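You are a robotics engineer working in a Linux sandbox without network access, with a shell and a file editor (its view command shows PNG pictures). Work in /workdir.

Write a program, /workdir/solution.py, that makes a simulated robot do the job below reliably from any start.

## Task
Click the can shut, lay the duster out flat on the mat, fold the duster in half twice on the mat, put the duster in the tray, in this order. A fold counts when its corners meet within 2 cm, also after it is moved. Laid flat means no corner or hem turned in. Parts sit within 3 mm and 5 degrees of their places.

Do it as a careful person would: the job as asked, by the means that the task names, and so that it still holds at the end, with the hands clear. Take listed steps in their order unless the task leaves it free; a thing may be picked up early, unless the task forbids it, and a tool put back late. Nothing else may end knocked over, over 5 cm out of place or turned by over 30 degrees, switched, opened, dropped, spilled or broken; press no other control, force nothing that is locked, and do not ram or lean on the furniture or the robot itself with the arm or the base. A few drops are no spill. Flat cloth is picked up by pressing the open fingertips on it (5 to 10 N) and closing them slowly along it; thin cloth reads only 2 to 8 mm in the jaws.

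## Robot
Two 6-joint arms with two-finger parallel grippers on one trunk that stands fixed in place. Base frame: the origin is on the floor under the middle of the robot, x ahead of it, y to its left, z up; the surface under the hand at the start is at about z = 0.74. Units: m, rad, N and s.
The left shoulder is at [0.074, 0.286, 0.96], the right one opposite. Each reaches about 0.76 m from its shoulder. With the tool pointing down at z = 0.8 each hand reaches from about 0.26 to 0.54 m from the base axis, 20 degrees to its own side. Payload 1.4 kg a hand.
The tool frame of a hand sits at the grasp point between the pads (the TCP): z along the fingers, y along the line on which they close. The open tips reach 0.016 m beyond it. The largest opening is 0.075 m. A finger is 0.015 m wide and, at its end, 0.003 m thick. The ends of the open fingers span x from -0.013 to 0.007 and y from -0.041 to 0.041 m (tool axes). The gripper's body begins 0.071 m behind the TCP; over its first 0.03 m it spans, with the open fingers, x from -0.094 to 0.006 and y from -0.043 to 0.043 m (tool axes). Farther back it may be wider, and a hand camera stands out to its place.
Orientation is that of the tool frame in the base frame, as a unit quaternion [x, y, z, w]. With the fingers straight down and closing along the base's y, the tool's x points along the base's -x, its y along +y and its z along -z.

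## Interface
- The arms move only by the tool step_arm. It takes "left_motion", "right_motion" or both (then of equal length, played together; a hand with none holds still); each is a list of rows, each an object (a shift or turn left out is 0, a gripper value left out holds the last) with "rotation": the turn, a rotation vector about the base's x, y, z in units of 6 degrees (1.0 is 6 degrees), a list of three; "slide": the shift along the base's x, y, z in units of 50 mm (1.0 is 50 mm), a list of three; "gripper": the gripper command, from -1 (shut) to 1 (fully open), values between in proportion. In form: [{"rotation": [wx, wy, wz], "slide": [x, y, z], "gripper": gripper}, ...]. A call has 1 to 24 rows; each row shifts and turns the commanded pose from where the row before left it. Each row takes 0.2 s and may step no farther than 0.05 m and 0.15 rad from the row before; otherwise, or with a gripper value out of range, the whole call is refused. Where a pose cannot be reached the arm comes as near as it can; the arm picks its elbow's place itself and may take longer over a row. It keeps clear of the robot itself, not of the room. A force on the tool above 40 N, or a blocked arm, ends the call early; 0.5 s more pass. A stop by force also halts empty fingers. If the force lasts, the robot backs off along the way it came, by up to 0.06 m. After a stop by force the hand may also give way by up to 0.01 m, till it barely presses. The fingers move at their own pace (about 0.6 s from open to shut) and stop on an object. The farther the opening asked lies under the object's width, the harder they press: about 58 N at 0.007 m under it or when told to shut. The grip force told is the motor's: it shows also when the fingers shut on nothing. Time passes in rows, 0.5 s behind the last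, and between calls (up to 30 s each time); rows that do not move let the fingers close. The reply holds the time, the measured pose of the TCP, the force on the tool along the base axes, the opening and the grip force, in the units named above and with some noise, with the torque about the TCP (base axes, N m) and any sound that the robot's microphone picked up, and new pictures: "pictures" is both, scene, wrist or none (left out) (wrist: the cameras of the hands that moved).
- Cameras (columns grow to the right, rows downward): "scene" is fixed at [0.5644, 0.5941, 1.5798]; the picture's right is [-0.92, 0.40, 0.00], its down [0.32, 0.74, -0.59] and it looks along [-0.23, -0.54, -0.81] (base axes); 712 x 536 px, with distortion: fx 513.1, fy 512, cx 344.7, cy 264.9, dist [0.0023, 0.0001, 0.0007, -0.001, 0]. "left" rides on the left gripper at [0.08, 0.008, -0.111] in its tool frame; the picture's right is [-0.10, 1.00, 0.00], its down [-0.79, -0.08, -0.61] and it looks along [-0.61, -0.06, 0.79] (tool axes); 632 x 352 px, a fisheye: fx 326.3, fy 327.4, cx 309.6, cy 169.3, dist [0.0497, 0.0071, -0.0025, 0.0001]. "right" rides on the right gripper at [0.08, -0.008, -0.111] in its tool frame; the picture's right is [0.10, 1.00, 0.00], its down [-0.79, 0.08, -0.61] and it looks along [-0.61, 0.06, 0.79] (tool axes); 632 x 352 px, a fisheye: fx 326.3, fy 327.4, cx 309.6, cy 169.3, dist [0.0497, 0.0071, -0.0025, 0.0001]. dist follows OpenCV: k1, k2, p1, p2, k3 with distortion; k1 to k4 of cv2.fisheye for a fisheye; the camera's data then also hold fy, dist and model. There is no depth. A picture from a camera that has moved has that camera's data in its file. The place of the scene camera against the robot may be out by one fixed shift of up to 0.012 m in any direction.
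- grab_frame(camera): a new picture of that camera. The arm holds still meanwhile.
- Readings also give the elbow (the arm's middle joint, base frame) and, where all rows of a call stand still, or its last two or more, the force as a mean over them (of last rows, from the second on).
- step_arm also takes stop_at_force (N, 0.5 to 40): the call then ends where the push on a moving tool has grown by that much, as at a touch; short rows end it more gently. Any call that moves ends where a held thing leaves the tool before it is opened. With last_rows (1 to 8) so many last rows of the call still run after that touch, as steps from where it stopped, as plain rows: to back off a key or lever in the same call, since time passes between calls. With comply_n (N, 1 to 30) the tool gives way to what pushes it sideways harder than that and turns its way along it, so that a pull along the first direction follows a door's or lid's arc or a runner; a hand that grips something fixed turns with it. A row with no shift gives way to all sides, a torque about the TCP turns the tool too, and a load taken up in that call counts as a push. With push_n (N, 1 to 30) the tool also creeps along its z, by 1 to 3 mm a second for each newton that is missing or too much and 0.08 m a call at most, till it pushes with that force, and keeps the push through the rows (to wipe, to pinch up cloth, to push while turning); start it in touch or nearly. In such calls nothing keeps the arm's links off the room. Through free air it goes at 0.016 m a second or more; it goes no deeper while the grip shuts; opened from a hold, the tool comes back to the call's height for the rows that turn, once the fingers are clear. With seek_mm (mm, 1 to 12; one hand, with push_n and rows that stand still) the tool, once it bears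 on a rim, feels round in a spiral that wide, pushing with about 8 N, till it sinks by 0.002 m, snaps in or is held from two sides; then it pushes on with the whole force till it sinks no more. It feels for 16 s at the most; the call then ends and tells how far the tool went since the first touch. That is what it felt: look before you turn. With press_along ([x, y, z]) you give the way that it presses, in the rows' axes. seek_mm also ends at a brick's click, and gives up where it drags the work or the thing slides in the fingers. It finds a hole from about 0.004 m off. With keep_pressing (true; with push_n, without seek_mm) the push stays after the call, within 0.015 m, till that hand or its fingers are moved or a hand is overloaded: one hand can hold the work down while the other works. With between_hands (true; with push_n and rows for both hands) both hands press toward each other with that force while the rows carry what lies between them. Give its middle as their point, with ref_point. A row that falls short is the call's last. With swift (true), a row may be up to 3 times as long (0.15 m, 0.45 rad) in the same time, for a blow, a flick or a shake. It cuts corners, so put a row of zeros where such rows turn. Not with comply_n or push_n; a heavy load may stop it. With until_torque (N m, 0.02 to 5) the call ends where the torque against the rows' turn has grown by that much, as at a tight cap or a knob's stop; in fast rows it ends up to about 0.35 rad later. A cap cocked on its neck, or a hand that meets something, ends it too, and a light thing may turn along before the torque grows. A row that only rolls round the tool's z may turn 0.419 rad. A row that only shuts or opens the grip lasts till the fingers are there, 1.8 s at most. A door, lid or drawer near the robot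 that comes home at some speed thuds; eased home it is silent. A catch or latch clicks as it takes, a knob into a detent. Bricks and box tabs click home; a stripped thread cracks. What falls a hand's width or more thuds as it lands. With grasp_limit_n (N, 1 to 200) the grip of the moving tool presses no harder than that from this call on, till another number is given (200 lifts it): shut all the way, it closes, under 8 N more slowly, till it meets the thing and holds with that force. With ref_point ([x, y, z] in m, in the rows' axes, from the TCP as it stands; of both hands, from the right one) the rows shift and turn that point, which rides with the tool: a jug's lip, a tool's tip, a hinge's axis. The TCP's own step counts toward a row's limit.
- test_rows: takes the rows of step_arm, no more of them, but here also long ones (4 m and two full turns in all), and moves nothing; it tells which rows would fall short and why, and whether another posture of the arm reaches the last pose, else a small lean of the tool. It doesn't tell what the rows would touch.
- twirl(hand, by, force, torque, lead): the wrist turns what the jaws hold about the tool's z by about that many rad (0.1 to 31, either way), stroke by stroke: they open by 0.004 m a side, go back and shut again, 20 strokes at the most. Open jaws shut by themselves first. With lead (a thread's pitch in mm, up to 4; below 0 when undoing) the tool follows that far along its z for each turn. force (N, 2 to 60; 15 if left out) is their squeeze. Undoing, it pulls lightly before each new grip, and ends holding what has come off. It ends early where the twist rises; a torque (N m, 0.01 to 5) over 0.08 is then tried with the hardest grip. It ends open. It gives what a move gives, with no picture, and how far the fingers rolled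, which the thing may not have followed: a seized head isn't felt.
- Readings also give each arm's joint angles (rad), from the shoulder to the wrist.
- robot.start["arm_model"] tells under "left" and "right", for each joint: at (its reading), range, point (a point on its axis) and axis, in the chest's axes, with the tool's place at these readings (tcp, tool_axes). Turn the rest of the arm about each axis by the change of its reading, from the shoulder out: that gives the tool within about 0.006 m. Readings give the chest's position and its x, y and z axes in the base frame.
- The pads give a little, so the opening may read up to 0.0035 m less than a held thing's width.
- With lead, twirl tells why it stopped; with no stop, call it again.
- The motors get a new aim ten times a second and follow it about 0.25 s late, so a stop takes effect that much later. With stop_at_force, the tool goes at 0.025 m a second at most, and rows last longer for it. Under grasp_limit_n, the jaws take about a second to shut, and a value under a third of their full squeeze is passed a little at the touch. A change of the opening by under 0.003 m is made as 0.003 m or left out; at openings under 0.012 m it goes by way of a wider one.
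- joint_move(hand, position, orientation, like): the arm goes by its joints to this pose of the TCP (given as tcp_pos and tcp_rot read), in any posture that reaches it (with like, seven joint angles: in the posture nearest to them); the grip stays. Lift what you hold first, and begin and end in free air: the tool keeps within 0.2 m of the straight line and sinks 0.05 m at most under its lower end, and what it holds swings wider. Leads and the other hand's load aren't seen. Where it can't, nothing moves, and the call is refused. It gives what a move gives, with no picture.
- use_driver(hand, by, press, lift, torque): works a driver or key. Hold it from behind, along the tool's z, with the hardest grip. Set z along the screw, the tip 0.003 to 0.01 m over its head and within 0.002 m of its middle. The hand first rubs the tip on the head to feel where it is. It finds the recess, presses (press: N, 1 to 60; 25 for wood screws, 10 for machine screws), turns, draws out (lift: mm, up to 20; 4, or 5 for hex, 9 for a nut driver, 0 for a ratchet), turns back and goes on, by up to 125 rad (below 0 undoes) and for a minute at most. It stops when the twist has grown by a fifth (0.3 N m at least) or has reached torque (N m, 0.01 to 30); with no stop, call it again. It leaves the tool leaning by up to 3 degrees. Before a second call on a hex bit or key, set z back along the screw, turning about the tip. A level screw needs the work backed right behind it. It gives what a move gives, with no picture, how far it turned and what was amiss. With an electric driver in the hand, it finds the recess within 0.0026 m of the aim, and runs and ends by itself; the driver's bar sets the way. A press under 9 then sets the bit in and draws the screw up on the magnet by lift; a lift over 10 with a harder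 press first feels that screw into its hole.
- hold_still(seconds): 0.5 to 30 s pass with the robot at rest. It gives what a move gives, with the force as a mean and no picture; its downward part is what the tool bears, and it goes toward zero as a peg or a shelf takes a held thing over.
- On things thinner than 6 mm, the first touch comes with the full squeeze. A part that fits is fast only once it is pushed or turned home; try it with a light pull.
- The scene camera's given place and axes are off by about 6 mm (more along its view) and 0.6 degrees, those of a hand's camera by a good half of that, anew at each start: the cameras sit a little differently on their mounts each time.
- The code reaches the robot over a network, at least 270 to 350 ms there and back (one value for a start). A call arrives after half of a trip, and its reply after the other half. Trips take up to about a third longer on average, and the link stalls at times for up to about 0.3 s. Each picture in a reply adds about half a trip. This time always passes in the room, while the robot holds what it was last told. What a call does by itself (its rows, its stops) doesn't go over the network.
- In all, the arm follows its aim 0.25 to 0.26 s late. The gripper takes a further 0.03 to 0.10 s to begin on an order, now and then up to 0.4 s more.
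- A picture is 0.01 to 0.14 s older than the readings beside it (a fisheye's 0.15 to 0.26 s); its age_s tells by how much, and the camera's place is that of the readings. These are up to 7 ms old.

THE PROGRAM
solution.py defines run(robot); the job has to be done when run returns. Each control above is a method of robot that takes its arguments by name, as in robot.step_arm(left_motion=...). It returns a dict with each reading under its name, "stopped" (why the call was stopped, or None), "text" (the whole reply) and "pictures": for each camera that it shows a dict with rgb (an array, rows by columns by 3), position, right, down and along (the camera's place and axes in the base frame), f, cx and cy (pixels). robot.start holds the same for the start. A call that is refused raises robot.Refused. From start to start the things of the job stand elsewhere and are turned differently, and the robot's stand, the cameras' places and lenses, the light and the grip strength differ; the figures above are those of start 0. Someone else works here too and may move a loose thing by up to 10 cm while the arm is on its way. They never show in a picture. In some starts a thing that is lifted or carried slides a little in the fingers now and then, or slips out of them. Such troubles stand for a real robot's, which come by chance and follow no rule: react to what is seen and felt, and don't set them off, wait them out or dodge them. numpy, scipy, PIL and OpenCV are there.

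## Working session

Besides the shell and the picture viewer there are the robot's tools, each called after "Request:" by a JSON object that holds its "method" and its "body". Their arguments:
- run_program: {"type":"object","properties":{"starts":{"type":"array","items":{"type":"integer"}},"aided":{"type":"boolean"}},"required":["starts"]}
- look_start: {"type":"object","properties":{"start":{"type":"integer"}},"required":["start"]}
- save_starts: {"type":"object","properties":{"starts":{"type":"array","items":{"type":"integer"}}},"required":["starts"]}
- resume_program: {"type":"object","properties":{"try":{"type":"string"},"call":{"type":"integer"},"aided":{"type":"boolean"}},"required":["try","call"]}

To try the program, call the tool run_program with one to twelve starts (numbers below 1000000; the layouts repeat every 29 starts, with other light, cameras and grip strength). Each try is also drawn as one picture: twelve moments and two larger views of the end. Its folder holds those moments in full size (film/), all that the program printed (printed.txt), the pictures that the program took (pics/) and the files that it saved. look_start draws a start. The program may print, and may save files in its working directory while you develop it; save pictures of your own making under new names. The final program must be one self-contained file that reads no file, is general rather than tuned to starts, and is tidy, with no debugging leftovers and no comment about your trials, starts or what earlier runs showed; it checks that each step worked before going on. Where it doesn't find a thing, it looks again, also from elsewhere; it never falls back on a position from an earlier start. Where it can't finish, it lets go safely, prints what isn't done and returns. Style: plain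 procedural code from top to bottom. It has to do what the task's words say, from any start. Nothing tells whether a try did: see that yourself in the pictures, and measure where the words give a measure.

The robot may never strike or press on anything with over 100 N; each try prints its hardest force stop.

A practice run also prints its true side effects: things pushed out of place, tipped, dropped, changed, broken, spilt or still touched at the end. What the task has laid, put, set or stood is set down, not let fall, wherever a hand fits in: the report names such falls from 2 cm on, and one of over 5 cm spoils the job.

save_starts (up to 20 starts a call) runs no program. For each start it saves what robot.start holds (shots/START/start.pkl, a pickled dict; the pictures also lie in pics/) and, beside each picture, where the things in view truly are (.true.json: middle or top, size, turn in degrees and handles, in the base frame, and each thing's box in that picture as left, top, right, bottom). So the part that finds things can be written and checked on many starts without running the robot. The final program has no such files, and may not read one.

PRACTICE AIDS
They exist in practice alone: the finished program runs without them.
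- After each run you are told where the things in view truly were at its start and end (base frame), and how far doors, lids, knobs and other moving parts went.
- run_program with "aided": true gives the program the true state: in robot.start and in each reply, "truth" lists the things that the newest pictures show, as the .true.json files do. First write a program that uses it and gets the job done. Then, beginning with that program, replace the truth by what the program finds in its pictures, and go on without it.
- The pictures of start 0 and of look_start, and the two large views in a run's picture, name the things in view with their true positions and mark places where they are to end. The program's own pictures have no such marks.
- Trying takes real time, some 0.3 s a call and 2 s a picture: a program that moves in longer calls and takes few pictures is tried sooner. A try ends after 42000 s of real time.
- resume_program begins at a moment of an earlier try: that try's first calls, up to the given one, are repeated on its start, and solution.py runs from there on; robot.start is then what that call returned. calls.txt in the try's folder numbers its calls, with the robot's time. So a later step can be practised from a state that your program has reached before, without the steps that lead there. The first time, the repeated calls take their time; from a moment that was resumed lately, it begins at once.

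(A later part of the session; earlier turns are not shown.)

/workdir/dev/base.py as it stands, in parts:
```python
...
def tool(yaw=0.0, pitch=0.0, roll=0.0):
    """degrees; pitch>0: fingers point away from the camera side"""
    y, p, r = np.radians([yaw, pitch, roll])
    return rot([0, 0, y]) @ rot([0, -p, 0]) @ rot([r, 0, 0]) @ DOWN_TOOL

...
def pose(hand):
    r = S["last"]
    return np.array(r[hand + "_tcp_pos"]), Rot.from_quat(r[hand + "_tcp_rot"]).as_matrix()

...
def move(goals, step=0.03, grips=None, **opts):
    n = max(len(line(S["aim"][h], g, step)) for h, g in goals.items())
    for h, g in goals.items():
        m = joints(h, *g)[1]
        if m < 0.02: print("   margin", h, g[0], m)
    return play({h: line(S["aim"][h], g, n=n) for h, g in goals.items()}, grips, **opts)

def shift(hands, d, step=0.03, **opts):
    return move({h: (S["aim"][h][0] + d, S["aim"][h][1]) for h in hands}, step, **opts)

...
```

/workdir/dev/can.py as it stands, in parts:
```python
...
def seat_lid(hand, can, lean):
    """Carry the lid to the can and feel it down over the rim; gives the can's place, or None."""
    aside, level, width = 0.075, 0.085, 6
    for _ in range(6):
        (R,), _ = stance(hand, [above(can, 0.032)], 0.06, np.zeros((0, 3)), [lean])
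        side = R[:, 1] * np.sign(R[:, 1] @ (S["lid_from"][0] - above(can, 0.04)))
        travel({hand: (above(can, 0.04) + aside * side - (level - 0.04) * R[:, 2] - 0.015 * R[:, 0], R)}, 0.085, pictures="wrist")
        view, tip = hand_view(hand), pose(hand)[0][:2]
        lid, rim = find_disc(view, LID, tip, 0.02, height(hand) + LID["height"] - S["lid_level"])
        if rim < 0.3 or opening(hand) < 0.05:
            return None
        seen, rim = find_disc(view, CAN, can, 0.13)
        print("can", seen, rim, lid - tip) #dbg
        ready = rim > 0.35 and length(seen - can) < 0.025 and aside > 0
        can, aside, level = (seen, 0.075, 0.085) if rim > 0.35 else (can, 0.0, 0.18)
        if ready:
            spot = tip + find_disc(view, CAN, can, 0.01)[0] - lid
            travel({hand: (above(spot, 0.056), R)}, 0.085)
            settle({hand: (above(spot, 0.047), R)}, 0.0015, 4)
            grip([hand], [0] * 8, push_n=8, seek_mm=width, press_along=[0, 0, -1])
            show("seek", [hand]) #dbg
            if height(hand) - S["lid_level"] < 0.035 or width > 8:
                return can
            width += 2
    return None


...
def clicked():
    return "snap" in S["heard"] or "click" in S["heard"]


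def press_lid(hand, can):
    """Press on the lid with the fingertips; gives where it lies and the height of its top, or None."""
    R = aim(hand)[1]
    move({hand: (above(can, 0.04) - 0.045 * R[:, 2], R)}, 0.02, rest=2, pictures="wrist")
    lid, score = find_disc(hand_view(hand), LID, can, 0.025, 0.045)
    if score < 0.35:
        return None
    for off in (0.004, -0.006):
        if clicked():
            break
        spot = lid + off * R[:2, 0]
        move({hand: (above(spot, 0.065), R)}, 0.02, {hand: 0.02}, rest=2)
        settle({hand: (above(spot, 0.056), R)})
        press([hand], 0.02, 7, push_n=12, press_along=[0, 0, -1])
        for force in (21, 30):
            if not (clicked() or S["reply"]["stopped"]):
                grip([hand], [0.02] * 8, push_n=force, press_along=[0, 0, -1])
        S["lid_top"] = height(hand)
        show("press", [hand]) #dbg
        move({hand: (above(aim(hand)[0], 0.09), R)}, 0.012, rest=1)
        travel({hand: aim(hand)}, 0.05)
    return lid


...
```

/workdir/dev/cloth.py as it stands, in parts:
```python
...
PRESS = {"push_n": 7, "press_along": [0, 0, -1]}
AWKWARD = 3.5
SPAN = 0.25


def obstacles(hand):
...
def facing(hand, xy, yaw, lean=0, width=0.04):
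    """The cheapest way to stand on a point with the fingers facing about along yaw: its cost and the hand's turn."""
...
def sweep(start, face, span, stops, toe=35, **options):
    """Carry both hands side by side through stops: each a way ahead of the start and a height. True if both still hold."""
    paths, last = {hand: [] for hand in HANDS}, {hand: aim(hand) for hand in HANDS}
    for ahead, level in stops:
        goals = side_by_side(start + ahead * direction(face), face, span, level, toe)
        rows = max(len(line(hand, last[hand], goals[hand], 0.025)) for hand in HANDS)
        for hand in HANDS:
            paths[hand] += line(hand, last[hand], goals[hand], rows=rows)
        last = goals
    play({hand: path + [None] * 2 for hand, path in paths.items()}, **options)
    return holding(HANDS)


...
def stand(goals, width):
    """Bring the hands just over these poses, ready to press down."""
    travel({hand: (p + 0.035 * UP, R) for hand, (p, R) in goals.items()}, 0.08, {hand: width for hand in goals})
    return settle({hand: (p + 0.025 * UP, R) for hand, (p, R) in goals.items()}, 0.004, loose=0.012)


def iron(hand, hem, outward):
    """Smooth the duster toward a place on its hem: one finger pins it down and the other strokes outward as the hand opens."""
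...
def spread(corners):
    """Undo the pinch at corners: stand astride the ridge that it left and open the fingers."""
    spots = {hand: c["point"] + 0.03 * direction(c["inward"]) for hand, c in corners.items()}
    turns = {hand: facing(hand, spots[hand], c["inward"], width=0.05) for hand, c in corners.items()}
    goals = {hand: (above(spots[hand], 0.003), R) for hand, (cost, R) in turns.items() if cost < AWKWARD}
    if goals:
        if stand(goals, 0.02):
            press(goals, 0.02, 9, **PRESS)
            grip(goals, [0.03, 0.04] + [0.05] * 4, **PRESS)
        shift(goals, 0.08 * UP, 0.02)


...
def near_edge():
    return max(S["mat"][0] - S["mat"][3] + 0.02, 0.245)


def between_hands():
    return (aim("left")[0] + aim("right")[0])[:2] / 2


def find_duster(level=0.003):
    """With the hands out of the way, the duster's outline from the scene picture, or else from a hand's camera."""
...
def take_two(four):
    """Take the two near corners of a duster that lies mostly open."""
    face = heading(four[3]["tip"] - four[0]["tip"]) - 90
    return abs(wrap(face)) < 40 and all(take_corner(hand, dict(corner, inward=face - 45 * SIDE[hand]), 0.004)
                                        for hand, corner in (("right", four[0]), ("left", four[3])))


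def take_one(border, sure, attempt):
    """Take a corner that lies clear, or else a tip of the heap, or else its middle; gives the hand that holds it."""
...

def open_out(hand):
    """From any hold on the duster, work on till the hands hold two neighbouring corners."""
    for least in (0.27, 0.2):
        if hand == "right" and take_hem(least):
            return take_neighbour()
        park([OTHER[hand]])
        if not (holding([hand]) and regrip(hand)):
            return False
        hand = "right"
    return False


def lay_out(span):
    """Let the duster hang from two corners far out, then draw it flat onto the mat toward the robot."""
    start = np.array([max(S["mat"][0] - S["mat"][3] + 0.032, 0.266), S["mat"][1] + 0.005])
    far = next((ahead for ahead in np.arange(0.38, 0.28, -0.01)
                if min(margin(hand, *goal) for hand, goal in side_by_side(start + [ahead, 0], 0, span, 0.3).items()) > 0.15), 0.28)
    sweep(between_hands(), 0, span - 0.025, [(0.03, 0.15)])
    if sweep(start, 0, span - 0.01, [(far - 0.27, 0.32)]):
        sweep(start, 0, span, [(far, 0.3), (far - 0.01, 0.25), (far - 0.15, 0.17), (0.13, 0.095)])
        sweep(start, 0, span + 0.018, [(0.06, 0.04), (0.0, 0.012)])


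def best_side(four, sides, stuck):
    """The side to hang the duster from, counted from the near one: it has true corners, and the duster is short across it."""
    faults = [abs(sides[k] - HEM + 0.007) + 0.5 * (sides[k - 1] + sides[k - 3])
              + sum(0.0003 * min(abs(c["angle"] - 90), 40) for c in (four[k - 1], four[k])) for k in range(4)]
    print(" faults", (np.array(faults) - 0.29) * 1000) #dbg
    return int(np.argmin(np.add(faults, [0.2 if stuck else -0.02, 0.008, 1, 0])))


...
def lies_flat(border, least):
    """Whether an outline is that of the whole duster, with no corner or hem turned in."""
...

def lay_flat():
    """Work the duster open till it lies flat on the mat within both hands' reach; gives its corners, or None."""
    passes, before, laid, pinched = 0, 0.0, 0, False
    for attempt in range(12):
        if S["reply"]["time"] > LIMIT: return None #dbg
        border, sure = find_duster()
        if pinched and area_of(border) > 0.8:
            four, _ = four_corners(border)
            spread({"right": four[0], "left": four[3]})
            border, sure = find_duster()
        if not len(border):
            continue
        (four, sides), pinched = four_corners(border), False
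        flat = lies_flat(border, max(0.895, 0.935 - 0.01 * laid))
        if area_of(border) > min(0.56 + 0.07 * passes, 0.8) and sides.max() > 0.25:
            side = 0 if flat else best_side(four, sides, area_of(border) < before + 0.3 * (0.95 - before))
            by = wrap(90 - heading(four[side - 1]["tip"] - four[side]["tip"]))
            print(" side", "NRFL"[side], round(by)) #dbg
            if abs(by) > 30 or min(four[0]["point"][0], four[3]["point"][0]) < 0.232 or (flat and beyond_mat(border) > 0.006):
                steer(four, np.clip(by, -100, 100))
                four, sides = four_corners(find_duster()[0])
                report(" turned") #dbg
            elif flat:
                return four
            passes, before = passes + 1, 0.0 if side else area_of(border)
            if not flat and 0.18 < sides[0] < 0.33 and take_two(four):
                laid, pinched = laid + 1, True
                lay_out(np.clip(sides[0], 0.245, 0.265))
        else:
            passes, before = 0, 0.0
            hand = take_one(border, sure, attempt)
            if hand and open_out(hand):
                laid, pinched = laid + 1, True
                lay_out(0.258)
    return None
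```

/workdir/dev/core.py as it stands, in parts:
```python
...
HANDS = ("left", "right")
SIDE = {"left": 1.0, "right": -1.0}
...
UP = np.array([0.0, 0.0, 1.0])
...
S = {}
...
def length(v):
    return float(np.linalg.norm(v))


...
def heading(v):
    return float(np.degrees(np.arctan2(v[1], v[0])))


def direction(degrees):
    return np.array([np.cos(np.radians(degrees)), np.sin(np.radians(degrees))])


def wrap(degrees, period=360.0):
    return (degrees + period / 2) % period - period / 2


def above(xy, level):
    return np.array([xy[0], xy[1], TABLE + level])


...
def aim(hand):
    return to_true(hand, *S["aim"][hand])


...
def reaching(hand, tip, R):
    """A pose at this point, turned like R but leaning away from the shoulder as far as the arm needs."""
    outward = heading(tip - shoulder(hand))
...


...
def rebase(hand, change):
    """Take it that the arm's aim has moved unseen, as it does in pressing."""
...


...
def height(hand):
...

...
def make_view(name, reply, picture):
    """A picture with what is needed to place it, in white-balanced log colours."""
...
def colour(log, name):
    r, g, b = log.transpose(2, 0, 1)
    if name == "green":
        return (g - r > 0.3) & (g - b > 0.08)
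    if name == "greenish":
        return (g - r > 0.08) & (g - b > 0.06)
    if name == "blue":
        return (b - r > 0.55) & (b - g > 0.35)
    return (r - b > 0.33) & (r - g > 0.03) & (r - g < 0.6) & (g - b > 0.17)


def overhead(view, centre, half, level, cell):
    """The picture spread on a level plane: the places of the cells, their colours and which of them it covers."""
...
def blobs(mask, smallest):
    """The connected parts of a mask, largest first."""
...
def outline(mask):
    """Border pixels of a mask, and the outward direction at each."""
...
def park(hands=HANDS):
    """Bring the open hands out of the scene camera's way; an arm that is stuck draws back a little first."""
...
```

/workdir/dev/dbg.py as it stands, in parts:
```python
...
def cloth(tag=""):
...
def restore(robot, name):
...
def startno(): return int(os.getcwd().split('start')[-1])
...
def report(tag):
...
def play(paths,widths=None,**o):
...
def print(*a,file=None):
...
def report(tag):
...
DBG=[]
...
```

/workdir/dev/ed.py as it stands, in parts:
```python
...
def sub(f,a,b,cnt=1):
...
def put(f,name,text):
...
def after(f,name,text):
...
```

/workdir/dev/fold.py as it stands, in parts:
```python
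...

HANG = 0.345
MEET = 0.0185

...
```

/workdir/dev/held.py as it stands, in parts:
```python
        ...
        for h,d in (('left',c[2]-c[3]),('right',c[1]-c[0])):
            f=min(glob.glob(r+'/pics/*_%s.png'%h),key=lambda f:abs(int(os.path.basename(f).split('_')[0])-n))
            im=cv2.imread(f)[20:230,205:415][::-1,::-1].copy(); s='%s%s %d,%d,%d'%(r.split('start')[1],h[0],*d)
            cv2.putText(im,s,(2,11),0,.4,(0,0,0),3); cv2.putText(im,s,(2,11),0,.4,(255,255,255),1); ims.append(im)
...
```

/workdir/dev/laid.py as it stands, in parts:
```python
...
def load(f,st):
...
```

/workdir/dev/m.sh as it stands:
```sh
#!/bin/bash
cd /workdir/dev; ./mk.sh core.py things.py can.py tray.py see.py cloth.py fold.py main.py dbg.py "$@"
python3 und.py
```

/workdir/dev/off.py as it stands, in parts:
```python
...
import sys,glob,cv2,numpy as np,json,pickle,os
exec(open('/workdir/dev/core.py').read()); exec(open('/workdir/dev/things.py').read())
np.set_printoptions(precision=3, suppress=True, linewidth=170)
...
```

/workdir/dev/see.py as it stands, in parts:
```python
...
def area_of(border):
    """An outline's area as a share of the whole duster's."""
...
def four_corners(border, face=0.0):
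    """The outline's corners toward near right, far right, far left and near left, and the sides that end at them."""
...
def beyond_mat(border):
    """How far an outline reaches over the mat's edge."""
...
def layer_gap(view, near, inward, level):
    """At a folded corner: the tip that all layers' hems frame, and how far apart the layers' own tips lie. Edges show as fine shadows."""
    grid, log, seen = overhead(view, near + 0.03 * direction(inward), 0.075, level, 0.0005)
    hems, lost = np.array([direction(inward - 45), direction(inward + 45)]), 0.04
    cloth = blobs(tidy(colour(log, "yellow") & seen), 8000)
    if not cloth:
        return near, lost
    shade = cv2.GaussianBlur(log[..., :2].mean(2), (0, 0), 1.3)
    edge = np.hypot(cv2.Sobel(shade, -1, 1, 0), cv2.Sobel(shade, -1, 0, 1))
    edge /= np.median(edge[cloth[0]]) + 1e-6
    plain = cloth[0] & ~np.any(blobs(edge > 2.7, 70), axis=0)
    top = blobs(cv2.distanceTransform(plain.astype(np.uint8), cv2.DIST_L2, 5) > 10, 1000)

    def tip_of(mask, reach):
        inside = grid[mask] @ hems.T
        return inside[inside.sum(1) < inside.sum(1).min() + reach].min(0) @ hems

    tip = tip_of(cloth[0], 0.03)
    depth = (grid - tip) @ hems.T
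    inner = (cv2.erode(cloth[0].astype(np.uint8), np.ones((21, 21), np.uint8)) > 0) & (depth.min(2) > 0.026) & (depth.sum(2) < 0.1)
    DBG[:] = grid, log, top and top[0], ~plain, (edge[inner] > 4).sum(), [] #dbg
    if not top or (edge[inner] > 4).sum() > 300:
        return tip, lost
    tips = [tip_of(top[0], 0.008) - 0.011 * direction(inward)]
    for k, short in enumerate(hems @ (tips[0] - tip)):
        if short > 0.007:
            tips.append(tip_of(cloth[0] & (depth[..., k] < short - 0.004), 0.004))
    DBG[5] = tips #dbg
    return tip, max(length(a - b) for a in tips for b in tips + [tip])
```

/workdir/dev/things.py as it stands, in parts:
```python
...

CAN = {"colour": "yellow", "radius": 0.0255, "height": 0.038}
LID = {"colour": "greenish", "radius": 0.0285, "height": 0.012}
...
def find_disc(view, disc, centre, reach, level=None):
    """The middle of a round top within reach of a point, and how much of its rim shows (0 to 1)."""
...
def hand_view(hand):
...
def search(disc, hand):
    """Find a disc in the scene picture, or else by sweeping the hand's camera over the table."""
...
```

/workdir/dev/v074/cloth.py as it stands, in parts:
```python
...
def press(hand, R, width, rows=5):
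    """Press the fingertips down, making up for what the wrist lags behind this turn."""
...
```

View /workdir/tmp/a.png

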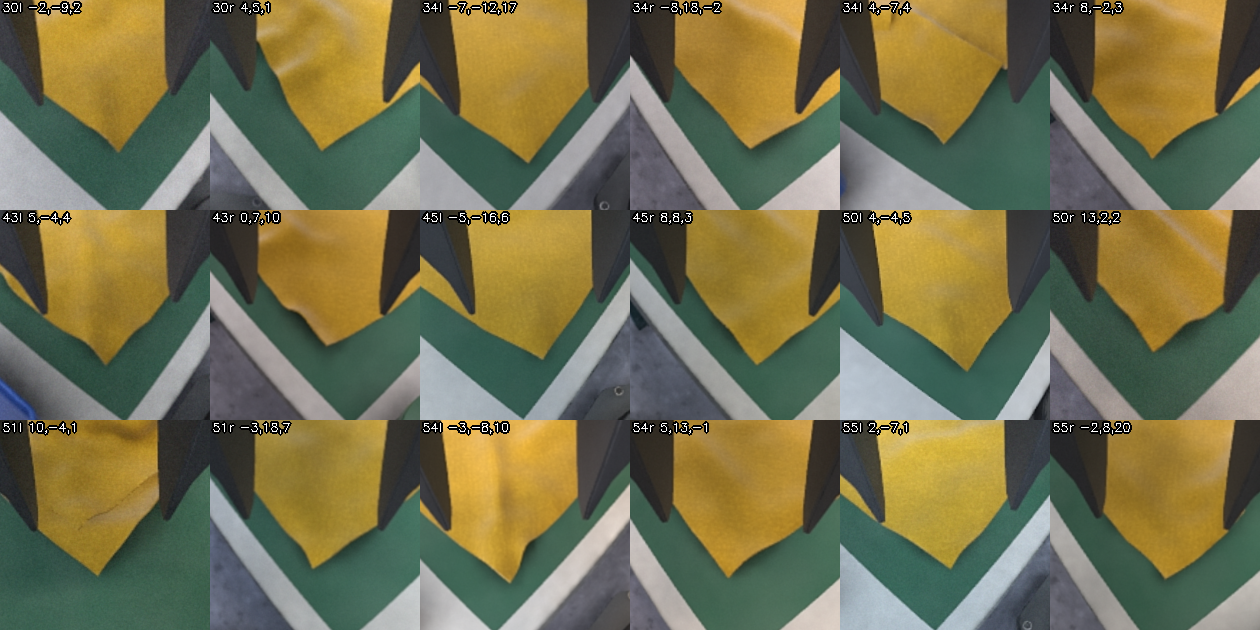

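```bash
cd /workdir/dev && python3 - <<'E'
exec(open('ed.py').read())
sub('held.py',"""            f=min(glob.glob(r+'/pics/*_%s.png'%h),key=lambda f:abs(int(os.path.basename(f).split('_')[0])-n))
            im=cv2.imread(f)[20:230,205:415][::-1,::-1].copy()""","""            P=[int(os.path.basename(f).split('_')[0]) for f in glob.glob(r+'/pics/*_left.png') if os.path.exists(f.replace('left','right'))]; k=min(p for p in P if p>=n and p+1 not in P)
            im=cv2.resize(cv2.imread(r+'/pics/%03d_%s.png'%(k,h))[70:230,230:390][::-1,::-1],(210,210))""")
E
python3 held.py 101
```

```text
(no output)
```

View /workdir/tmp/a.png

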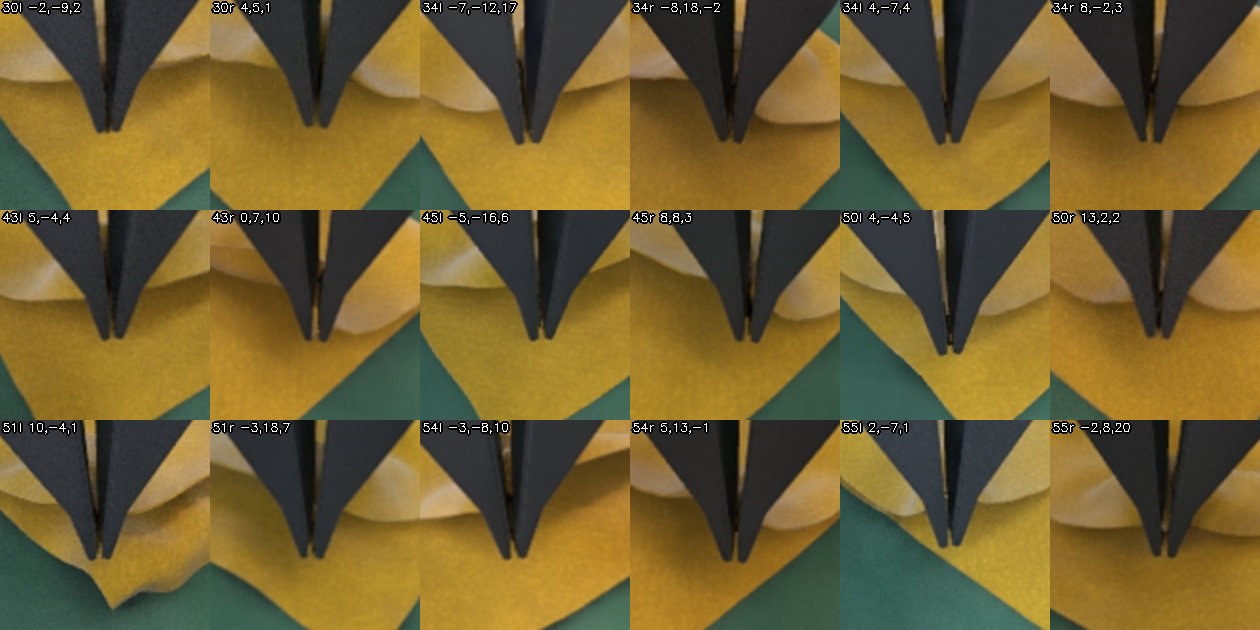

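```bash
cd /workdir/dev && python3 - <<'E'
exec(open('ed.py').read())
put('cloth.py','steer','''
def steer(four, by, diagonal):
    """Press on the corners of a diagonal and steer the duster to the mat's middle, turning it by this angle and pulling it taut."""
    right, left = four[diagonal]["point"], four[diagonal + 2]["point"]
    middle, goal = (right + left) / 2, np.array([max(S["mat"][0] - 0.03, 0.394), S["mat"][1]])
    radius, paths = length(left - right) / 2 - 0.045, {hand: [] for hand in HANDS}
    for t in np.linspace(0, 1, 5 + 4 * int(abs(by) / 25)):
        for hand, side in SIDE.items():
            spot = middle + t * (goal - middle) + side * radius * direction(heading(left - right) + t * by)
            paths[hand].append(reaching(hand, above(spot, 0.0), tool((t - 0.5) * by - 15 * side)))
    going = stand({hand: paths[hand][0] for hand in HANDS}, 0) and press(HANDS, 0, 10, **PRESS)
    for k in range(1, len(paths["left"]), 4):
        going = going and play({hand: [(np.r_[p[:2], aim(hand)[0][2]], R) for p, R in paths[hand][k:k + 4]] for hand in HANDS}, **PRESS)
    ends = {hand: goal + side * (radius + 0.012) * direction(heading(left - right) + by) for hand, side in SIDE.items()}
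    for _ in range(2):
        lag = {hand: np.clip(ends[hand] - pose(hand)[0][:2], -0.02, 0.02) for hand in HANDS}
        going = going and move({hand: (aim(hand)[0] + np.r_[lag[hand], 0], aim(hand)[1]) for hand in HANDS}, 0.006, rest=1, **PRESS)
    for hand in HANDS:
        rebase(hand, np.zeros(3))
    move({hand: (np.r_[pose(hand)[0][:2], aim(hand)[0][2]], aim(hand)[1]) for hand in HANDS}, 0.02)
    shift(HANDS, 0.08 * UP, 0.02)
'''.replace('''    for hand in HANDS:
        rebase(hand, np.zeros(3))
''',''))
after('cloth.py','lay_out','''
def turn_over(span):
    """Let the duster hang from two corners and lay it down away from the robot, so that its other face is up."""
    start = np.array([near_edge() + 0.035, S["mat"][1]])
    if sweep(between_hands(), 0, span, [(0.06, 0.15), (0.08, HANG)]):
        sweep(start, 0, span, [(-0.02, HANG)])
        sweep(start, 0, span, [(-0.02, 0.26), (0.06, 0.19), (0.2, 0.09), (0.285, 0.012)])
''')
sub('fold.py','HANG = 0.345\n','')
sub('cloth.py','SPAN = 0.25\n','SPAN = 0.25\nHANG = 0.345\n')
sub('cloth.py','steer(four, np.clip(by, -100, 100))','steer(four, np.clip(by, -100, 100), int(by < -20))')
E
cat > e52.py <<'E'
V={}; LIMIT=9999; ROUNDS=1
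def setup(): pass
def now():
    border,sure=find_duster(); lies_flat(border,0.9); return four_corners(border)[0]
def run(robot):
    restore(robot, "101_start%d" % startno()); park()
    four=now()
    for d in (1,0):
        steer(four,0,d); four=now()
    if take_two(four): turn_over(0.26)
    four=now()
    for d in (1,0):
        steer(four,0,d); four=now()
E
./m.sh e52.py
```

```text
dups ['play', 'fold_once', 'run', 'report', 'pairs']
shadow cloth in layer_gap
undefined run {'refusal'}
```

Request:
{"method": "resume_program", "body": {"try": "101_start29", "call": 142, "aided": true}}

```text
start 29: the program ran to its end; ended at 506 s after 79 calls; force stops 0; side effects: none; picture: runs/103_start29/film.png
truly, at the start (base frame, m): wax can middle [0.321, -0.156, 0.759], turned -100.0 degrees; wax can lid middle [0.328, -0.326, 0.746], turned 99.0 degrees; duster middle [0.478, -0.141, 0.76], its own corners [[0.409, -0.117, 0.741], [0.409, -0.22, 0.752], [0.515, -0.112, 0.741], [0.473, -0.033, 0.742]], 24% lying open; mat top [0.41, 0.055, 0.74], turned -90.0 degrees; tray top [0.426, 0.296, 0.744], turned -91.0 degrees; crayon middle [0.321, -0.411, 0.748], turned -20.0 degrees; tray middle [0.426, 0.296, 0.755], turned -91.0 degrees
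truly, at the end (base frame, m): wax can middle [0.324, -0.165, 0.759], turned -98.0 degrees; wax can lid middle [0.324, -0.165, 0.777], turned 126.0 degrees; duster middle [0.408, 0.053, 0.742], its own corners [[0.579, -0.069, 0.751], [0.312, -0.084, 0.741], [0.237, 0.173, 0.745], [0.512, 0.201, 0.763]], 99% lying open; mat top [0.41, 0.055, 0.74], turned -90.0 degrees; tray top [0.425, 0.375, 0.744], turned -90.0 degrees; crayon middle [0.321, -0.411, 0.748], turned -20.0 degrees; tray middle [0.425, 0.375, 0.755], turned -90.0 degrees; blue shorts middle [0.425, -0.675, 0.766], its own corners (two of the hem, then the upper outer ends) [[0.453, -0.598, 0.741], [0.461, -0.775, 0.741], [0.42, -0.664, 0.761], [0.45, -0.655, 0.768]], the middle of its top edge [0.465, -0.604, 0.765], 21% lying open
```

```bash
cd /workdir/dev; cat ../runs/103_*/notes.txt | cut -c1-160; python3 sh.py 6 103 .; grep steer ../runs/103_*/log.txt | sed -n 2,16p | sed 's/  */ /g'
```

```text
flat? 0.935 [0.279 0.268 0.285 0.295] [0.405 0.379] [(92, 5), (180, 20), (89, 3), (93, 3)] -0.017
#1 truly t=349 0.96 [27, 28, 30, 28, 41, 38] z [0 2 0 0]
flat? 0.953 [0.289 0.265 0.29  0.294] [0.406 0.388] [(91, 5), (131, 0), (87, 4), (91, 3)] -0.025
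#2 truly t=374 0.99 [28, 27, 29, 29, 41, 39] z [0 2 0 0]
flat? 0.950 [0.287 0.287 0.271 0.294] [0.409 0.386] [(89, 5), (180, 20), (89, 3), (91, 3)] -0.025
#3 truly t=398 0.98 [28, 27, 29, 29, 42, 38] z [0 2 0 0]
 pinch right take_corner w 58 roll 0.0/0.2 lean -0 off -4 0 z -1.3 up 25 o 2.4
 pinch left take_corner w 58 roll 0.0/0.1 lean -0 off 1 0 z -0.2 up 28 o 1.4
flat? 0.914 [0.269 0.269 0.261 0.286] [0.366 0.395] [(130, 0), (98, 3), (129, 0), (88, 5)] 0.027
#4 truly t=457 0.93 [25, 27, 27, 26, 39, 34] z [4 0 1 2]
flat? 0.926 [0.26  0.291 0.274 0.285] [0.363 0.413] [(137, 0), (86, 2), (131, 0), (84, 6)] -0.007
#5 truly t=482 0.95 [26, 27, 27, 28, 42, 34] z [1 0 1 2]
flat? 0.960 [0.265 0.293 0.275 0.286] [0.372 0.413] [(134, 0), (89, 1), (131, 0), (87, 5)] -0.009
#6 truly t=505 0.99 [27, 27, 28, 28, 42, 35] z [1 0 1 2]
6
364 steer<run l [294 157 0] d[ 7 3 -14] y-16 p-2 r-2.2 f[-4 0 8] o0.0 r [481 -62 1] d[ 7 2 -14] y16 p5 r1.6 f[3 1 6] o0.0 
365 steer<run l [295 160 0] d[ 5 13 -14] y-16 p-1 r-4.0 f[ 0 -4 8] o0.0 r [496 -62 0] d[ 5 -6 -14] y16 p6 r3.2 f[-7 -2 8] o0.0 
367 steer<run l [297 166 0] d[ 0 17 -14] y-15 p-0 r-4.7 f[ 0 -5 9] o0.0 r [497 -62 1] d[ 4 -13 -14] y16 p7 r4.2 f[2 4 6] o0.0 
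368 steer<run l [296 163 0] d[ 1 3 -14] y-16 p-1 r-2.5 f[-2 2 10] o0.0 r [495 -58 -1] d[ 2 -4 -13] y16 p6 r3.4 f[-6 -5 8] o0.0 
370 steer<run l [303 162 67] d[-5 4 0] y-15 p0 r-1.5 f[ 0 0 -2] o0.0 r [500 -57 55] d[-3 -5 0] y16 p7 r3.0 f[-1 0 -1] o0.0 
386 press<steer l [522 157 -1] d[ -3 1 -14] y-16 p5 r-0.3 f[-1 0 5] o0.0 r [286 -55 0] d[ 1 -2 -14] y15 p-0 r-0.3 f[-1 -1 7] o0.0 
388 steer<run l [521 156 -1] d[-10 0 -14] y-16 p4 r-0.4 f[-5 2 7] o0.0 r [285 -53 0] d[ -8 -3 -14] y15 p0 r0.5 f[3 1 7] o0.0 
390 steer<run l [523 160 0] d[-13 5 -14] y-16 p5 r-0.9 f[ 4 -2 7] o0.0 r [281 -53 0] d[-21 -13 -13] y15 p3 r2.2 f[6 0 9] o0.0 
392 steer<run l [522 160 0] d[-15 9 -14] y-16 p5 r-1.5 f[ 4 -2 8] o0.0 r [275 -54 1] d[-28 -23 -13] y15 p6 r3.5 f[4 1 9] o0.0 
393 steer<run l [522 158 -1] d[ 0 2 -13] y-16 p2 r-1.4 f[-6 3 10] o0.0 r [277 -53 0] d[ -3 -1 -12] y16 p-1 r0.1 f[-2 -2 10] o0.0 
394 steer<run l [522 157 40] d[0 3 0] y-16 p2 r-1.5 f[-1 -1 -1] o0.0 r [279 -53 64] d[-4 -1 0] y16 p0 r0.6 f[ 0 0 -1] o0.0 
468 press<steer l [344 129 0] d[ -1 2 -14] y-15 p-0 r0.1 f[0 0 7] o0.0 r [586 -63 2] d[ -2 -2 -14] y17 p27 r3.8 f[1 1 2] o0.0 
470 steer<run l [305 131 1] d[-29 16 -14] y-15 p6 r-1.8 f[ 5 0 10] o0.0 r [537 -39 2] d[-25 -7 -13] y16 p17 r4.2 f[6 2 3] o0.0 
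472 steer<run l [293 140 1] d[-37 26 -14] y-15 p8 r-3.6 f[ 4 -3 9] o0.0 r [528 -46 1] d[-32 -15 -13] y17 p19 r4.8 f[4 2 6] o0.0 
474 steer<run l [275 152 1] d[-39 29 -14] y-15 p8 r-4.1 f[ 4 -3 9] o0.0 r [527 -47 0] d[-38 -23 -13] y17 p20 r5.6 f[5 4 7] o0.0 
```

View /workdir/tmp/a.png

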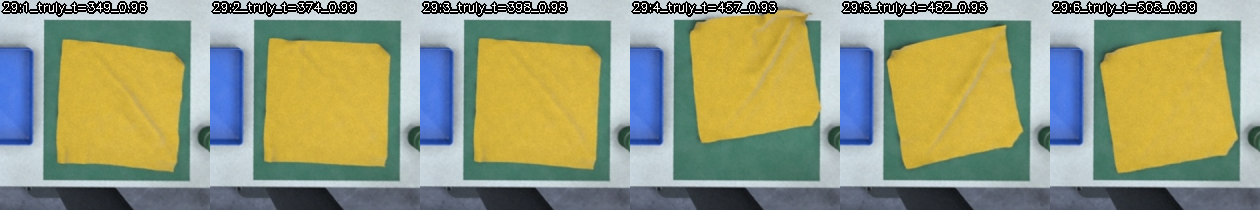

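```bash
cd /workdir/dev && python3 ed2.py 101 'once|twice|tray' 7 45 54 34 51
```

```text
4/10:6e7 7/15:40e733 8/9:10 9/9:10 9/9:11 9/25:12 10/10:9 10/23:14 11/13:12 16/16:13 16/25:18 18/19:0 19/27:19 23/23:14 24/24:25 29/29:21e156
```

View /workdir/tmp/a.png

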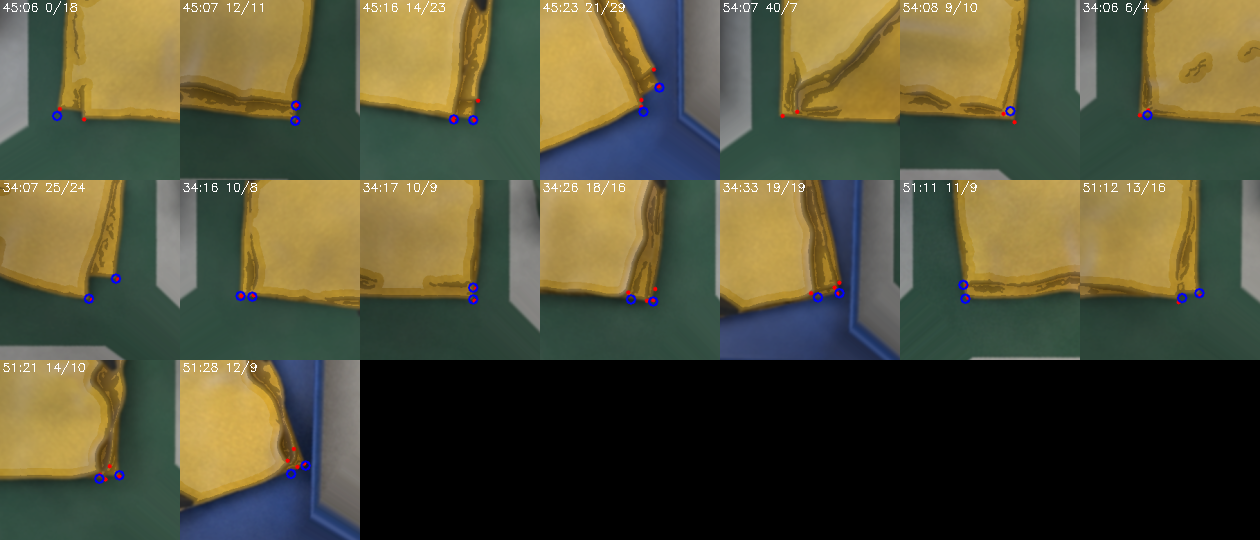

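```bash
cd /workdir/dev && python3 - <<'E'
exec(open('ed.py').read())
sub('see.py','''    edge = np.hypot(cv2.Sobel(shade, -1, 1, 0), cv2.Sobel(shade, -1, 0, 1))
    edge /= np.median(edge[cloth[0]]) + 1e-6
    plain = cloth[0] & ~np.any(blobs(edge > 2.7, 70), axis=0)''','''    slope = np.dstack([cv2.Sobel(shade, -1, 0, 1), cv2.Sobel(shade, -1, 1, 0)])
    slope /= np.median(np.linalg.norm(slope[cloth[0]], axis=1)) + 1e-6
    plain = cloth[0] & ~np.any(blobs(np.linalg.norm(slope, axis=2) > 2.7, 70), axis=0)''')
sub('see.py','''    DBG[:] = grid, log, top and top[0], ~plain, (edge[inner] > 4).sum(), [] #dbg
    if not top or (edge[inner] > 4).sum() > 300:''','''    flap = (np.abs(slope[inner] @ direction(inward)) > 3.5).sum()
    DBG[:] = grid, log, top and top[0], ~plain, flap, [] #dbg
    if not top or flap > 300:''')
E
python3 ed2.py 083,091,100,101 'once|twice|tray' 14 | tr ' ' '\n' | grep e | tr '\n' ' '; python3 - <<'E'
import glob,re,numpy as np
for run in ('083','091','100','101'):
  print()
  for r in sorted(glob.glob('/workdir/runs/%s_*'%run),key=lambda r:int(r.split('start')[1])):
    L=open(r+'/log.txt').read().split('\n'); P=lambda l:np.array(re.search(r' r \[(.*?)\]',l).group(1).split(),int); out=[]
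    for i,l in enumerate(L):
        if ' seat_lid<close_can' in l and len(out)<3:
            d=P(l)-P(L[i-1]); k=[j for j in range(i,min(i+25,len(L))) if re.search('snap|click',L[j].split(' o')[-1])]
            out.append('%d,%d z%d %s>%s %ds%s'%(d[0],d[1],P(l)[2],re.search(r' p(-?\d+)',L[i-1]).group(1),re.search(r' p(-?\d+)',l).group(1),int(l.split()[0])-int(L[i-1].split()[0]),' S' if 'STOP' in l else ''))
    print(r.split('start')[1]+':',*out,sep=' ',end=' | ')
E
```

```text
5/5:30e1 11/12:25e1 16/23:22e1 17/22:20e57 20/22:26e189 20/28:19e237 29/29:21e135 30/31:25e120 33/33:28e51 38/38:40e349 39/41:40e405 39/50:49e19 48/48:31e185 84/84:40e348 96/96:40e662 98/98:40e1259 
2: 1,-2 z30 -0>-0 19s | 3: 2,1 z32 0>0 4s S | 4: 2,0 z33 0>1 13s S | 6: 1,2 z32 0>2 9s S | 7: 3,-1 z31 0>-0 18s | 8: 0,3 z32 -0>2 12s S | 10: 0,1 z32 0>0 7s S | 12: 7,-2 z34 0>-1 19s | 13: 5,1 z38 5>7 8s S 8,5 z35 5>11 19s -1,-3 z36 -0>-5 19s | 15: -3,-1 z35 -0>-1 4s S | 19: 2,-1 z32 10>11 12s S | 21: 6,2 z34 -0>2 5s S | 
0: 1,4 z28 0>-2 19s | 1: 4,5 z32 -0>0 19s | 5: 8,2 z30 -0>1 18s | 9: 3,0 z31 -0>-2 18s | 11: 1,1 z31 -0>-0 6s S | 14: 1,0 z35 0>-1 13s S | 16: 5,0 z30 -0>-3 19s | 17: 0,-1 z34 -0>2 15s S | 18: 8,4 z33 -0>-1 19s | 20: -2,0 z33 -0>-1 5s S | 22: 2,-2 z30 0>1 19s | 23: 3,1 z33 -0>2 14s S | 
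2: 3,-2 z31 -0>2 19s | 3: -1,2 z31 -0>2 16s S | 4: 11,7 z34 -0>2 19s 10,3 z36 -0>-1 19s | 6: 2,0 z31 0>-3 18s | 7: 4,2 z34 -0>0 19s | 8: 0,1 z32 0>0 4s S | 10: 7,5 z34 -0>-3 20s | 12: 1,0 z34 -0>0 6s S | 13: 0,-4 z32 5>4 18s | 15: 3,-1 z30 -0>-2 18s | 19: 1,-1 z34 10>10 4s S | 24: -2,2 z30 -0>4 19s | 
29: -5,-6 z33 -0>-5 18s 5,5 z30 0>-0 19s | 30: 6,0 z31 -0>-2 19s | 34: -1,0 z32 -0>1 6s S | 38: 14,13 z32 -0>8 19s 2,5 z16 -5>-4 5s S 0,-1 z29 -0>-3 19s | 40: | 43: 1,-2 z33 0>-2 18s | 45: 2,-1 z30 -0>-1 13s S | 50: 2,-1 z34 -0>-1 9s S | 51: 3,3 z31 -1>-0 6s S | 54: 0,2 z30 0>1 19s | 55: -1,1 z33 0>3 16s S | 57: 4,3 z33 -15>-14 9s S | 
```

```bash
cd /workdir/dev && python3 - <<'E'
exec(open('ed.py').read())
sub('see.py','flap > 300','flap > 200')
sub('core.py','''    if name == "blue":''','''    if name == "wax":
        return (r - b > 0.2) & (r - g > -0.05) & (r - g < 0.6) & (g - b > 0.12)
    if name == "blue":''')
sub('core.py','''    return (r - b > 0.33) & (r - g > 0.03) & (r - g < 0.6) & (g - b > 0.17)''','''    return (r - b > 0.33) & ((r - g > 0.03) | (r > 5.45)) & (r - g < 0.6) & (g - b > 0.17)''')
sub('things.py','CAN = {"colour": "yellow"','CAN = {"colour": "wax"')
sub('can.py','''            if height(hand) - S["lid_level"] < 0.035 or width > 8:''','''            if length(pose(hand)[0][:2] - spot) > 0.012:
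                return None
            if height(hand) - S["lid_level"] < 0.035 or width > 8:''')
sub('can.py','''    """Press on the lid with the fingertips; gives where it lies and the height of its top, or None."""''','''    """Press on the lid with the fingertips, unless wax shows beside it; gives where it lies, or None."""''')
sub('can.py','''    lid, score = find_disc(hand_view(hand), LID, can, 0.025, 0.045)
    if score < 0.35:
        return None
    for off in (0.004, -0.006):
        if clicked():''','''    view, S["lid_top"] = hand_view(hand), 0.048
    lid, score = find_disc(view, LID, can, 0.025, 0.045)
    if score < 0.35:
        return None
    askew = colour(overhead(view, can, 0.019, CAN["height"], 0.001)[1], "wax").mean() > 0.08
    print("askew %.2f" % colour(overhead(view, can, 0.019, CAN["height"], 0.001)[1], "wax").mean(), lid - can) #dbg
    for off in (0.004, -0.006):
        if clicked() or askew:''')
E
cat > t14.py <<'E'
import glob,json,pickle,sys,os
exec(open('core.py').read()+open('things.py').read())
def view(f):
    d=json.load(open(f[:-4]+'.json')); d['rgb']=cv2.imread(f)[...,::-1]; d.setdefault('f',d.get('fx')); name=f[:-4].split('_')[-1]
    S.update(white={},error={'scene':np.zeros(6)}); v=make_view('scene',None,d); return v
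# scene pictures of all saved starts
bad=0
for s in sorted(glob.glob('/workdir/shots/*')):
    f=glob.glob(s+'/pics/*scene.png')[0]; T={t['name']:t for t in (lambda j:j if isinstance(j,list) else j.get('things',j.get('truth')))(json.load(open(f[:-4]+'.true.json')))}
    if 'wax can' not in T: continue
    v=view(f); c=np.array(T['wax can']['centre'][:2]); out=[]
    for col in ('yellow','wax'):
        CAN['colour']=col; xy,sc=find_disc(v,CAN,np.array(T['mat']['top'][:2])+[0,-0.2],0.4); out.append('%.0f/%.2f'%(length(xy-c)*1000,sc))
    print(os.path.basename(s),*out,end=' | ')
for f,c in (('101_start40/pics/021_right',(0.387,-0.15)),('101_start40/pics/022_right',(0.387,-0.15)),('101_start38/pics/019_right',(0.284,-0.077))):
    v=view('/workdir/runs/'+f+'.png'); print(find_disc(v,CAN,np.array(c),0.13),S['white'])
E
python3 t14.py 2>&1 | tail -8
```

```text
0 2/0.55 2/0.55 | 1 14/0.54 14/0.54 | 10 17/0.56 18/0.56 | 11 4/0.52 4/0.52 | 12 17/0.49 17/0.49 | 13 27/0.51 27/0.51 | 14 17/0.59 17/0.59 | 15 20/0.62 21/0.62 | 16 8/0.72 8/0.72 | 17 20/0.56 20/0.56 | 18 21/0.68 21/0.68 | 19 9/0.52 9/0.52 | 2 12/0.56 12/0.56 | 20 1/0.57 1/0.57 | 21 23/0.49 23/0.49 | 22 5/0.54 5/0.54 | 23 4/0.50 3/0.50 | 24 8/0.62 8/0.62 | 25 10/0.50 10/0.50 | 26 5/0.53 5/0.53 | 27 12/0.52 12/0.52 | 28 7/0.56 7/0.56 | 29 15/0.55 15/0.55 | 3 15/0.70 15/0.70 | 30 27/0.54 27/0.54 | 31 8/0.58 8/0.58 | 32 8/0.56 8/0.56 | 33 14/0.58 14/0.58 | 34 6/0.57 6/0.57 | 35 7/0.59 7/0.59 | 36 13/0.59 13/0.59 | 37 16/0.53 16/0.53 | 38 10/0.53 10/0.53 | 39 16/0.55 16/0.55 | 4 14/0.58 14/0.58 | 5 24/0.63 24/0.63 | 6 11/0.57 11/0.57 | 7 25/0.47 24/0.47 | 8 32/0.46 32/0.46 | 9 11/0.58 11/0.58 | (array([ 0.38838239, -0.15191856]), 0.6002997756004333) {}
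(array([ 0.45445314, -0.13167233]), 0.3189450204372406) {}
(array([ 0.28420135, -0.07804192]), 0.6698096990585327) {'scene': array([203.972  , 204.22821, 210.92401], dtype=float32)}
```

```bash
cd /workdir/dev && python3 - <<'E'
exec(open('ed.py').read())
sub('can.py','else (can, 0.0, 0.18)','else (can, 0.075 - aside, 0.18)')
sub('cloth.py','facing(hand, spots[hand], c["inward"], width=0.05)','facing(hand, spots[hand], wrap(c["inward"], 180), width=0.05)')
after('cloth.py','open_out','''
def leave_corners(right, left):
    """Let go of the duster and, if it lies open, undo the pinch at these two of its four corners."""
    border, _ = find_duster()
    if area_of(border) > 0.8:
        four, _ = four_corners(border)
        spread({"right": four[right], "left": four[left]})
''')
sub('cloth.py','''[(0.06, 0.04), (0.0, 0.012)])
''','''[(0.06, 0.04), (0.0, 0.012)])
    leave_corners(0, 3)
''')
sub('cloth.py','''(0.2, 0.09), (0.285, 0.012)])
''','''(0.2, 0.09), (0.285, 0.012)])
    leave_corners(1, 2)
''')
sub('cloth.py','+ 0.032, 0.266)','+ 0.032, 0.262)')
put('cloth.py','lies_flat','''
def turned_in(corner):
    return corner["blunt"] > 0.008 or corner["angle"] > 110


def diagonals(four):
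    return [four[k + 2]["point"] - four[k]["point"] for k in (0, 1)]


def lies_flat(border, least):
    """Whether an outline is that of the whole duster, with no corner or hem turned in."""
    four, sides = four_corners(border)
    if four: print("flat? %.3f" % area_of(border), sides, np.array([*map(length, diagonals(four))]), [(round(c["angle"]), round(c["blunt"] * 1000)) for c in four], "%.3f" % beyond_mat(border)); report(" truly t=%.0f" % S["reply"]["time"]) #dbg
    return (area_of(border) > least and sides.min() > 0.26 and min(map(length, diagonals(four))) > 0.388
            and (area_of(border) > least + 0.025 or not any(map(turned_in, four))))


def well_placed(border, over):
    """Whether an outline lies square on the mat, give or take this much, where both hands can take its near corners."""
    right, _, _, left = (corner["point"] for corner in four_corners(border)[0])
    return beyond_mat(border) < over and min(right[0], left[0]) > 0.232 and abs(heading(left - right) - 90) < 25


def smooth():
    """If the duster lies open, pull it taut along its diagonals and stroke out corners that are turned in. Gives its outline."""
    (border, sure), diagonal, strokes = find_duster(), None, [0] * 4
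    for turn in range(4):
        if area_of(border) < (0.8, 0.84, 0.89, 0.91)[turn] or (lies_flat(border, 0.945 - 0.005 * turn) and well_placed(border, 0.004)):
            break
        four, _ = four_corners(border)
        ears = [k for k in range(4) if turned_in(four[k]) and strokes[k] < 2 and turn % 2 + (area_of(border) > 0.94)]
        print(" side", "".join("e%d" % k for k in ears) or "s") #dbg
        for k in ears:
            hand, outward = HANDS[k < 2], heading(four[k]["point"] - four[k - 2]["point"])
            iron(hand, four[k]["point"] + (0.014, 0.028)[strokes[k]] * direction(outward), outward)
            park([hand])
            strokes[k] += 1
        if not ears:
            diagonal = int(np.argmin([*map(length, diagonals(four))])) if diagonal is None else 1 - diagonal
            steer(four, 90 - heading(sum(diagonals(four))), diagonal)
        border, sure = find_duster()
    return border, sure
''')
put('cloth.py','lay_flat','''
def lay_flat():
    """Work the duster open till it lies flat on the mat within both hands' reach; gives its corners, or None."""
    passes, before, near_misses = 0, 0.0, 0
    for attempt in range(12):
        if S["reply"]["time"] > LIMIT: return None #dbg
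        border, sure = smooth()
        if not len(border):
            continue
        (four, sides), area = four_corners(border), area_of(border)
        if lies_flat(border, max(0.895, 0.925 - 0.01 * near_misses)) and well_placed(border, 0.012):
            return four
        near_misses += area > 0.895
        if area > min(0.56 + 0.07 * passes, 0.8) and sides.max() > 0.25:
            side = best_side(four, sides, area < before + 0.3 * (0.95 - before))
            by = wrap(90 - heading(four[side - 1]["tip"] - four[side]["tip"]))
            tucked_under = area > 0.895 and any(map(turned_in, four))
            print(" side", "NRFL"[side] + "O" * tucked_under, round(by)) #dbg
            if abs(by) > 30 or min(four[0]["point"][0], four[3]["point"][0]) < 0.232:
                steer(four, np.clip(by, -100, 100), int(by < -20))
                four, sides = four_corners(find_duster()[0])
                report(" turned") #dbg
            passes, before = passes + 1, 0.0 if side else area
            if 0.18 < sides[0] < 0.33 and take_two(four):
                (turn_over if tucked_under else lay_out)(np.clip(sides[0], 0.245, 0.265))
        else:
            passes, before = 0, 0.0
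            hand = take_one(border, sure, attempt)
            if hand and open_out(hand):
                lay_out(0.258)
    return None
''')
sub('cloth.py','''        ears = [k for k in range(4) if turned_in(four[k]) and strokes[k] < 2 and turn % 2 + (area_of(border) > 0.94)]''','''        taut = turn % 2 == 1 or area_of(border) > 0.94
        ears = [k for k in range(4) if taut and turned_in(four[k]) and strokes[k] < 2]''')
E
cat > e53.py <<'E'
V={}; LIMIT=9999; ROUNDS=1
def setup(): pass
def run(robot):
    restore(robot, "101_start%d" % startno()); globals()["LIMIT"]=robot.start["time"]+420; print("== flat",bool(lay_flat()))
E
./m.sh e53.py
```

```text
dups ['play', 'fold_once', 'run', 'report', 'pairs']
shadow cloth in layer_gap
undefined run {'refusal'}
```

Request:
{"method": "resume_program", "body": {"try": "101_start45", "call": 396, "aided": true}}

```text
start 45: the program ran to its end; ended at 1405 s after 239 calls; force stops 0; side effects: buffing cloth is still touched; picture: runs/104_start45/film.png
truly, at the start (base frame, m): wax can middle [0.38, -0.133, 0.759], turned 4.0 degrees; wax can lid middle [0.343, -0.285, 0.746], turned 61.0 degrees; duster middle [0.525, -0.232, 0.756], its own corners [[0.46, -0.195, 0.741], [0.428, -0.286, 0.751], [0.578, -0.216, 0.741], [0.534, -0.131, 0.741]], 29% lying open; mat top [0.46, 0.055, 0.74], turned -90.0 degrees; tray top [0.555, 0.282, 0.744], turned -115.0 degrees; crayon middle [0.371, -0.411, 0.748], turned -20.0 degrees; tray middle [0.555, 0.282, 0.755], turned -115.0 degrees
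truly, at the end (base frame, m): wax can middle [0.383, -0.166, 0.759], turned 5.0 degrees; wax can lid middle [0.383, -0.166, 0.777], turned 73.0 degrees; duster middle [0.533, 0.05, 0.752], its own corners [[0.498, 0.067, 0.741], [0.557, -0.076, 0.774], [0.396, -0.005, 0.749], [0.531, 0.221, 0.741]], 47% lying open; mat top [0.46, 0.055, 0.74], turned -90.0 degrees; tray top [0.513, 0.373, 0.744], turned -89.0 degrees; crayon middle [0.371, -0.411, 0.748], turned -20.0 degrees; tray middle [0.513, 0.373, 0.755], turned -89.0 degrees
```

```bash
cd /workdir/dev; python3 fl.py 104; cat ../runs/104_*/printed.txt | tail -5; python3 sh.py 7 104 .
```

```text
--- 45 #1@888 .92/.90 s #2@912 .94/.92 e1 #3@933 .93/.91 s #4@958 .95/.92 e1 #5@980 .95/.91 NO #6@1067 .83/.81 s #7@1092 .85/.82 L #9@1174 .69 h14 h13 rg h15 w NO
13
```

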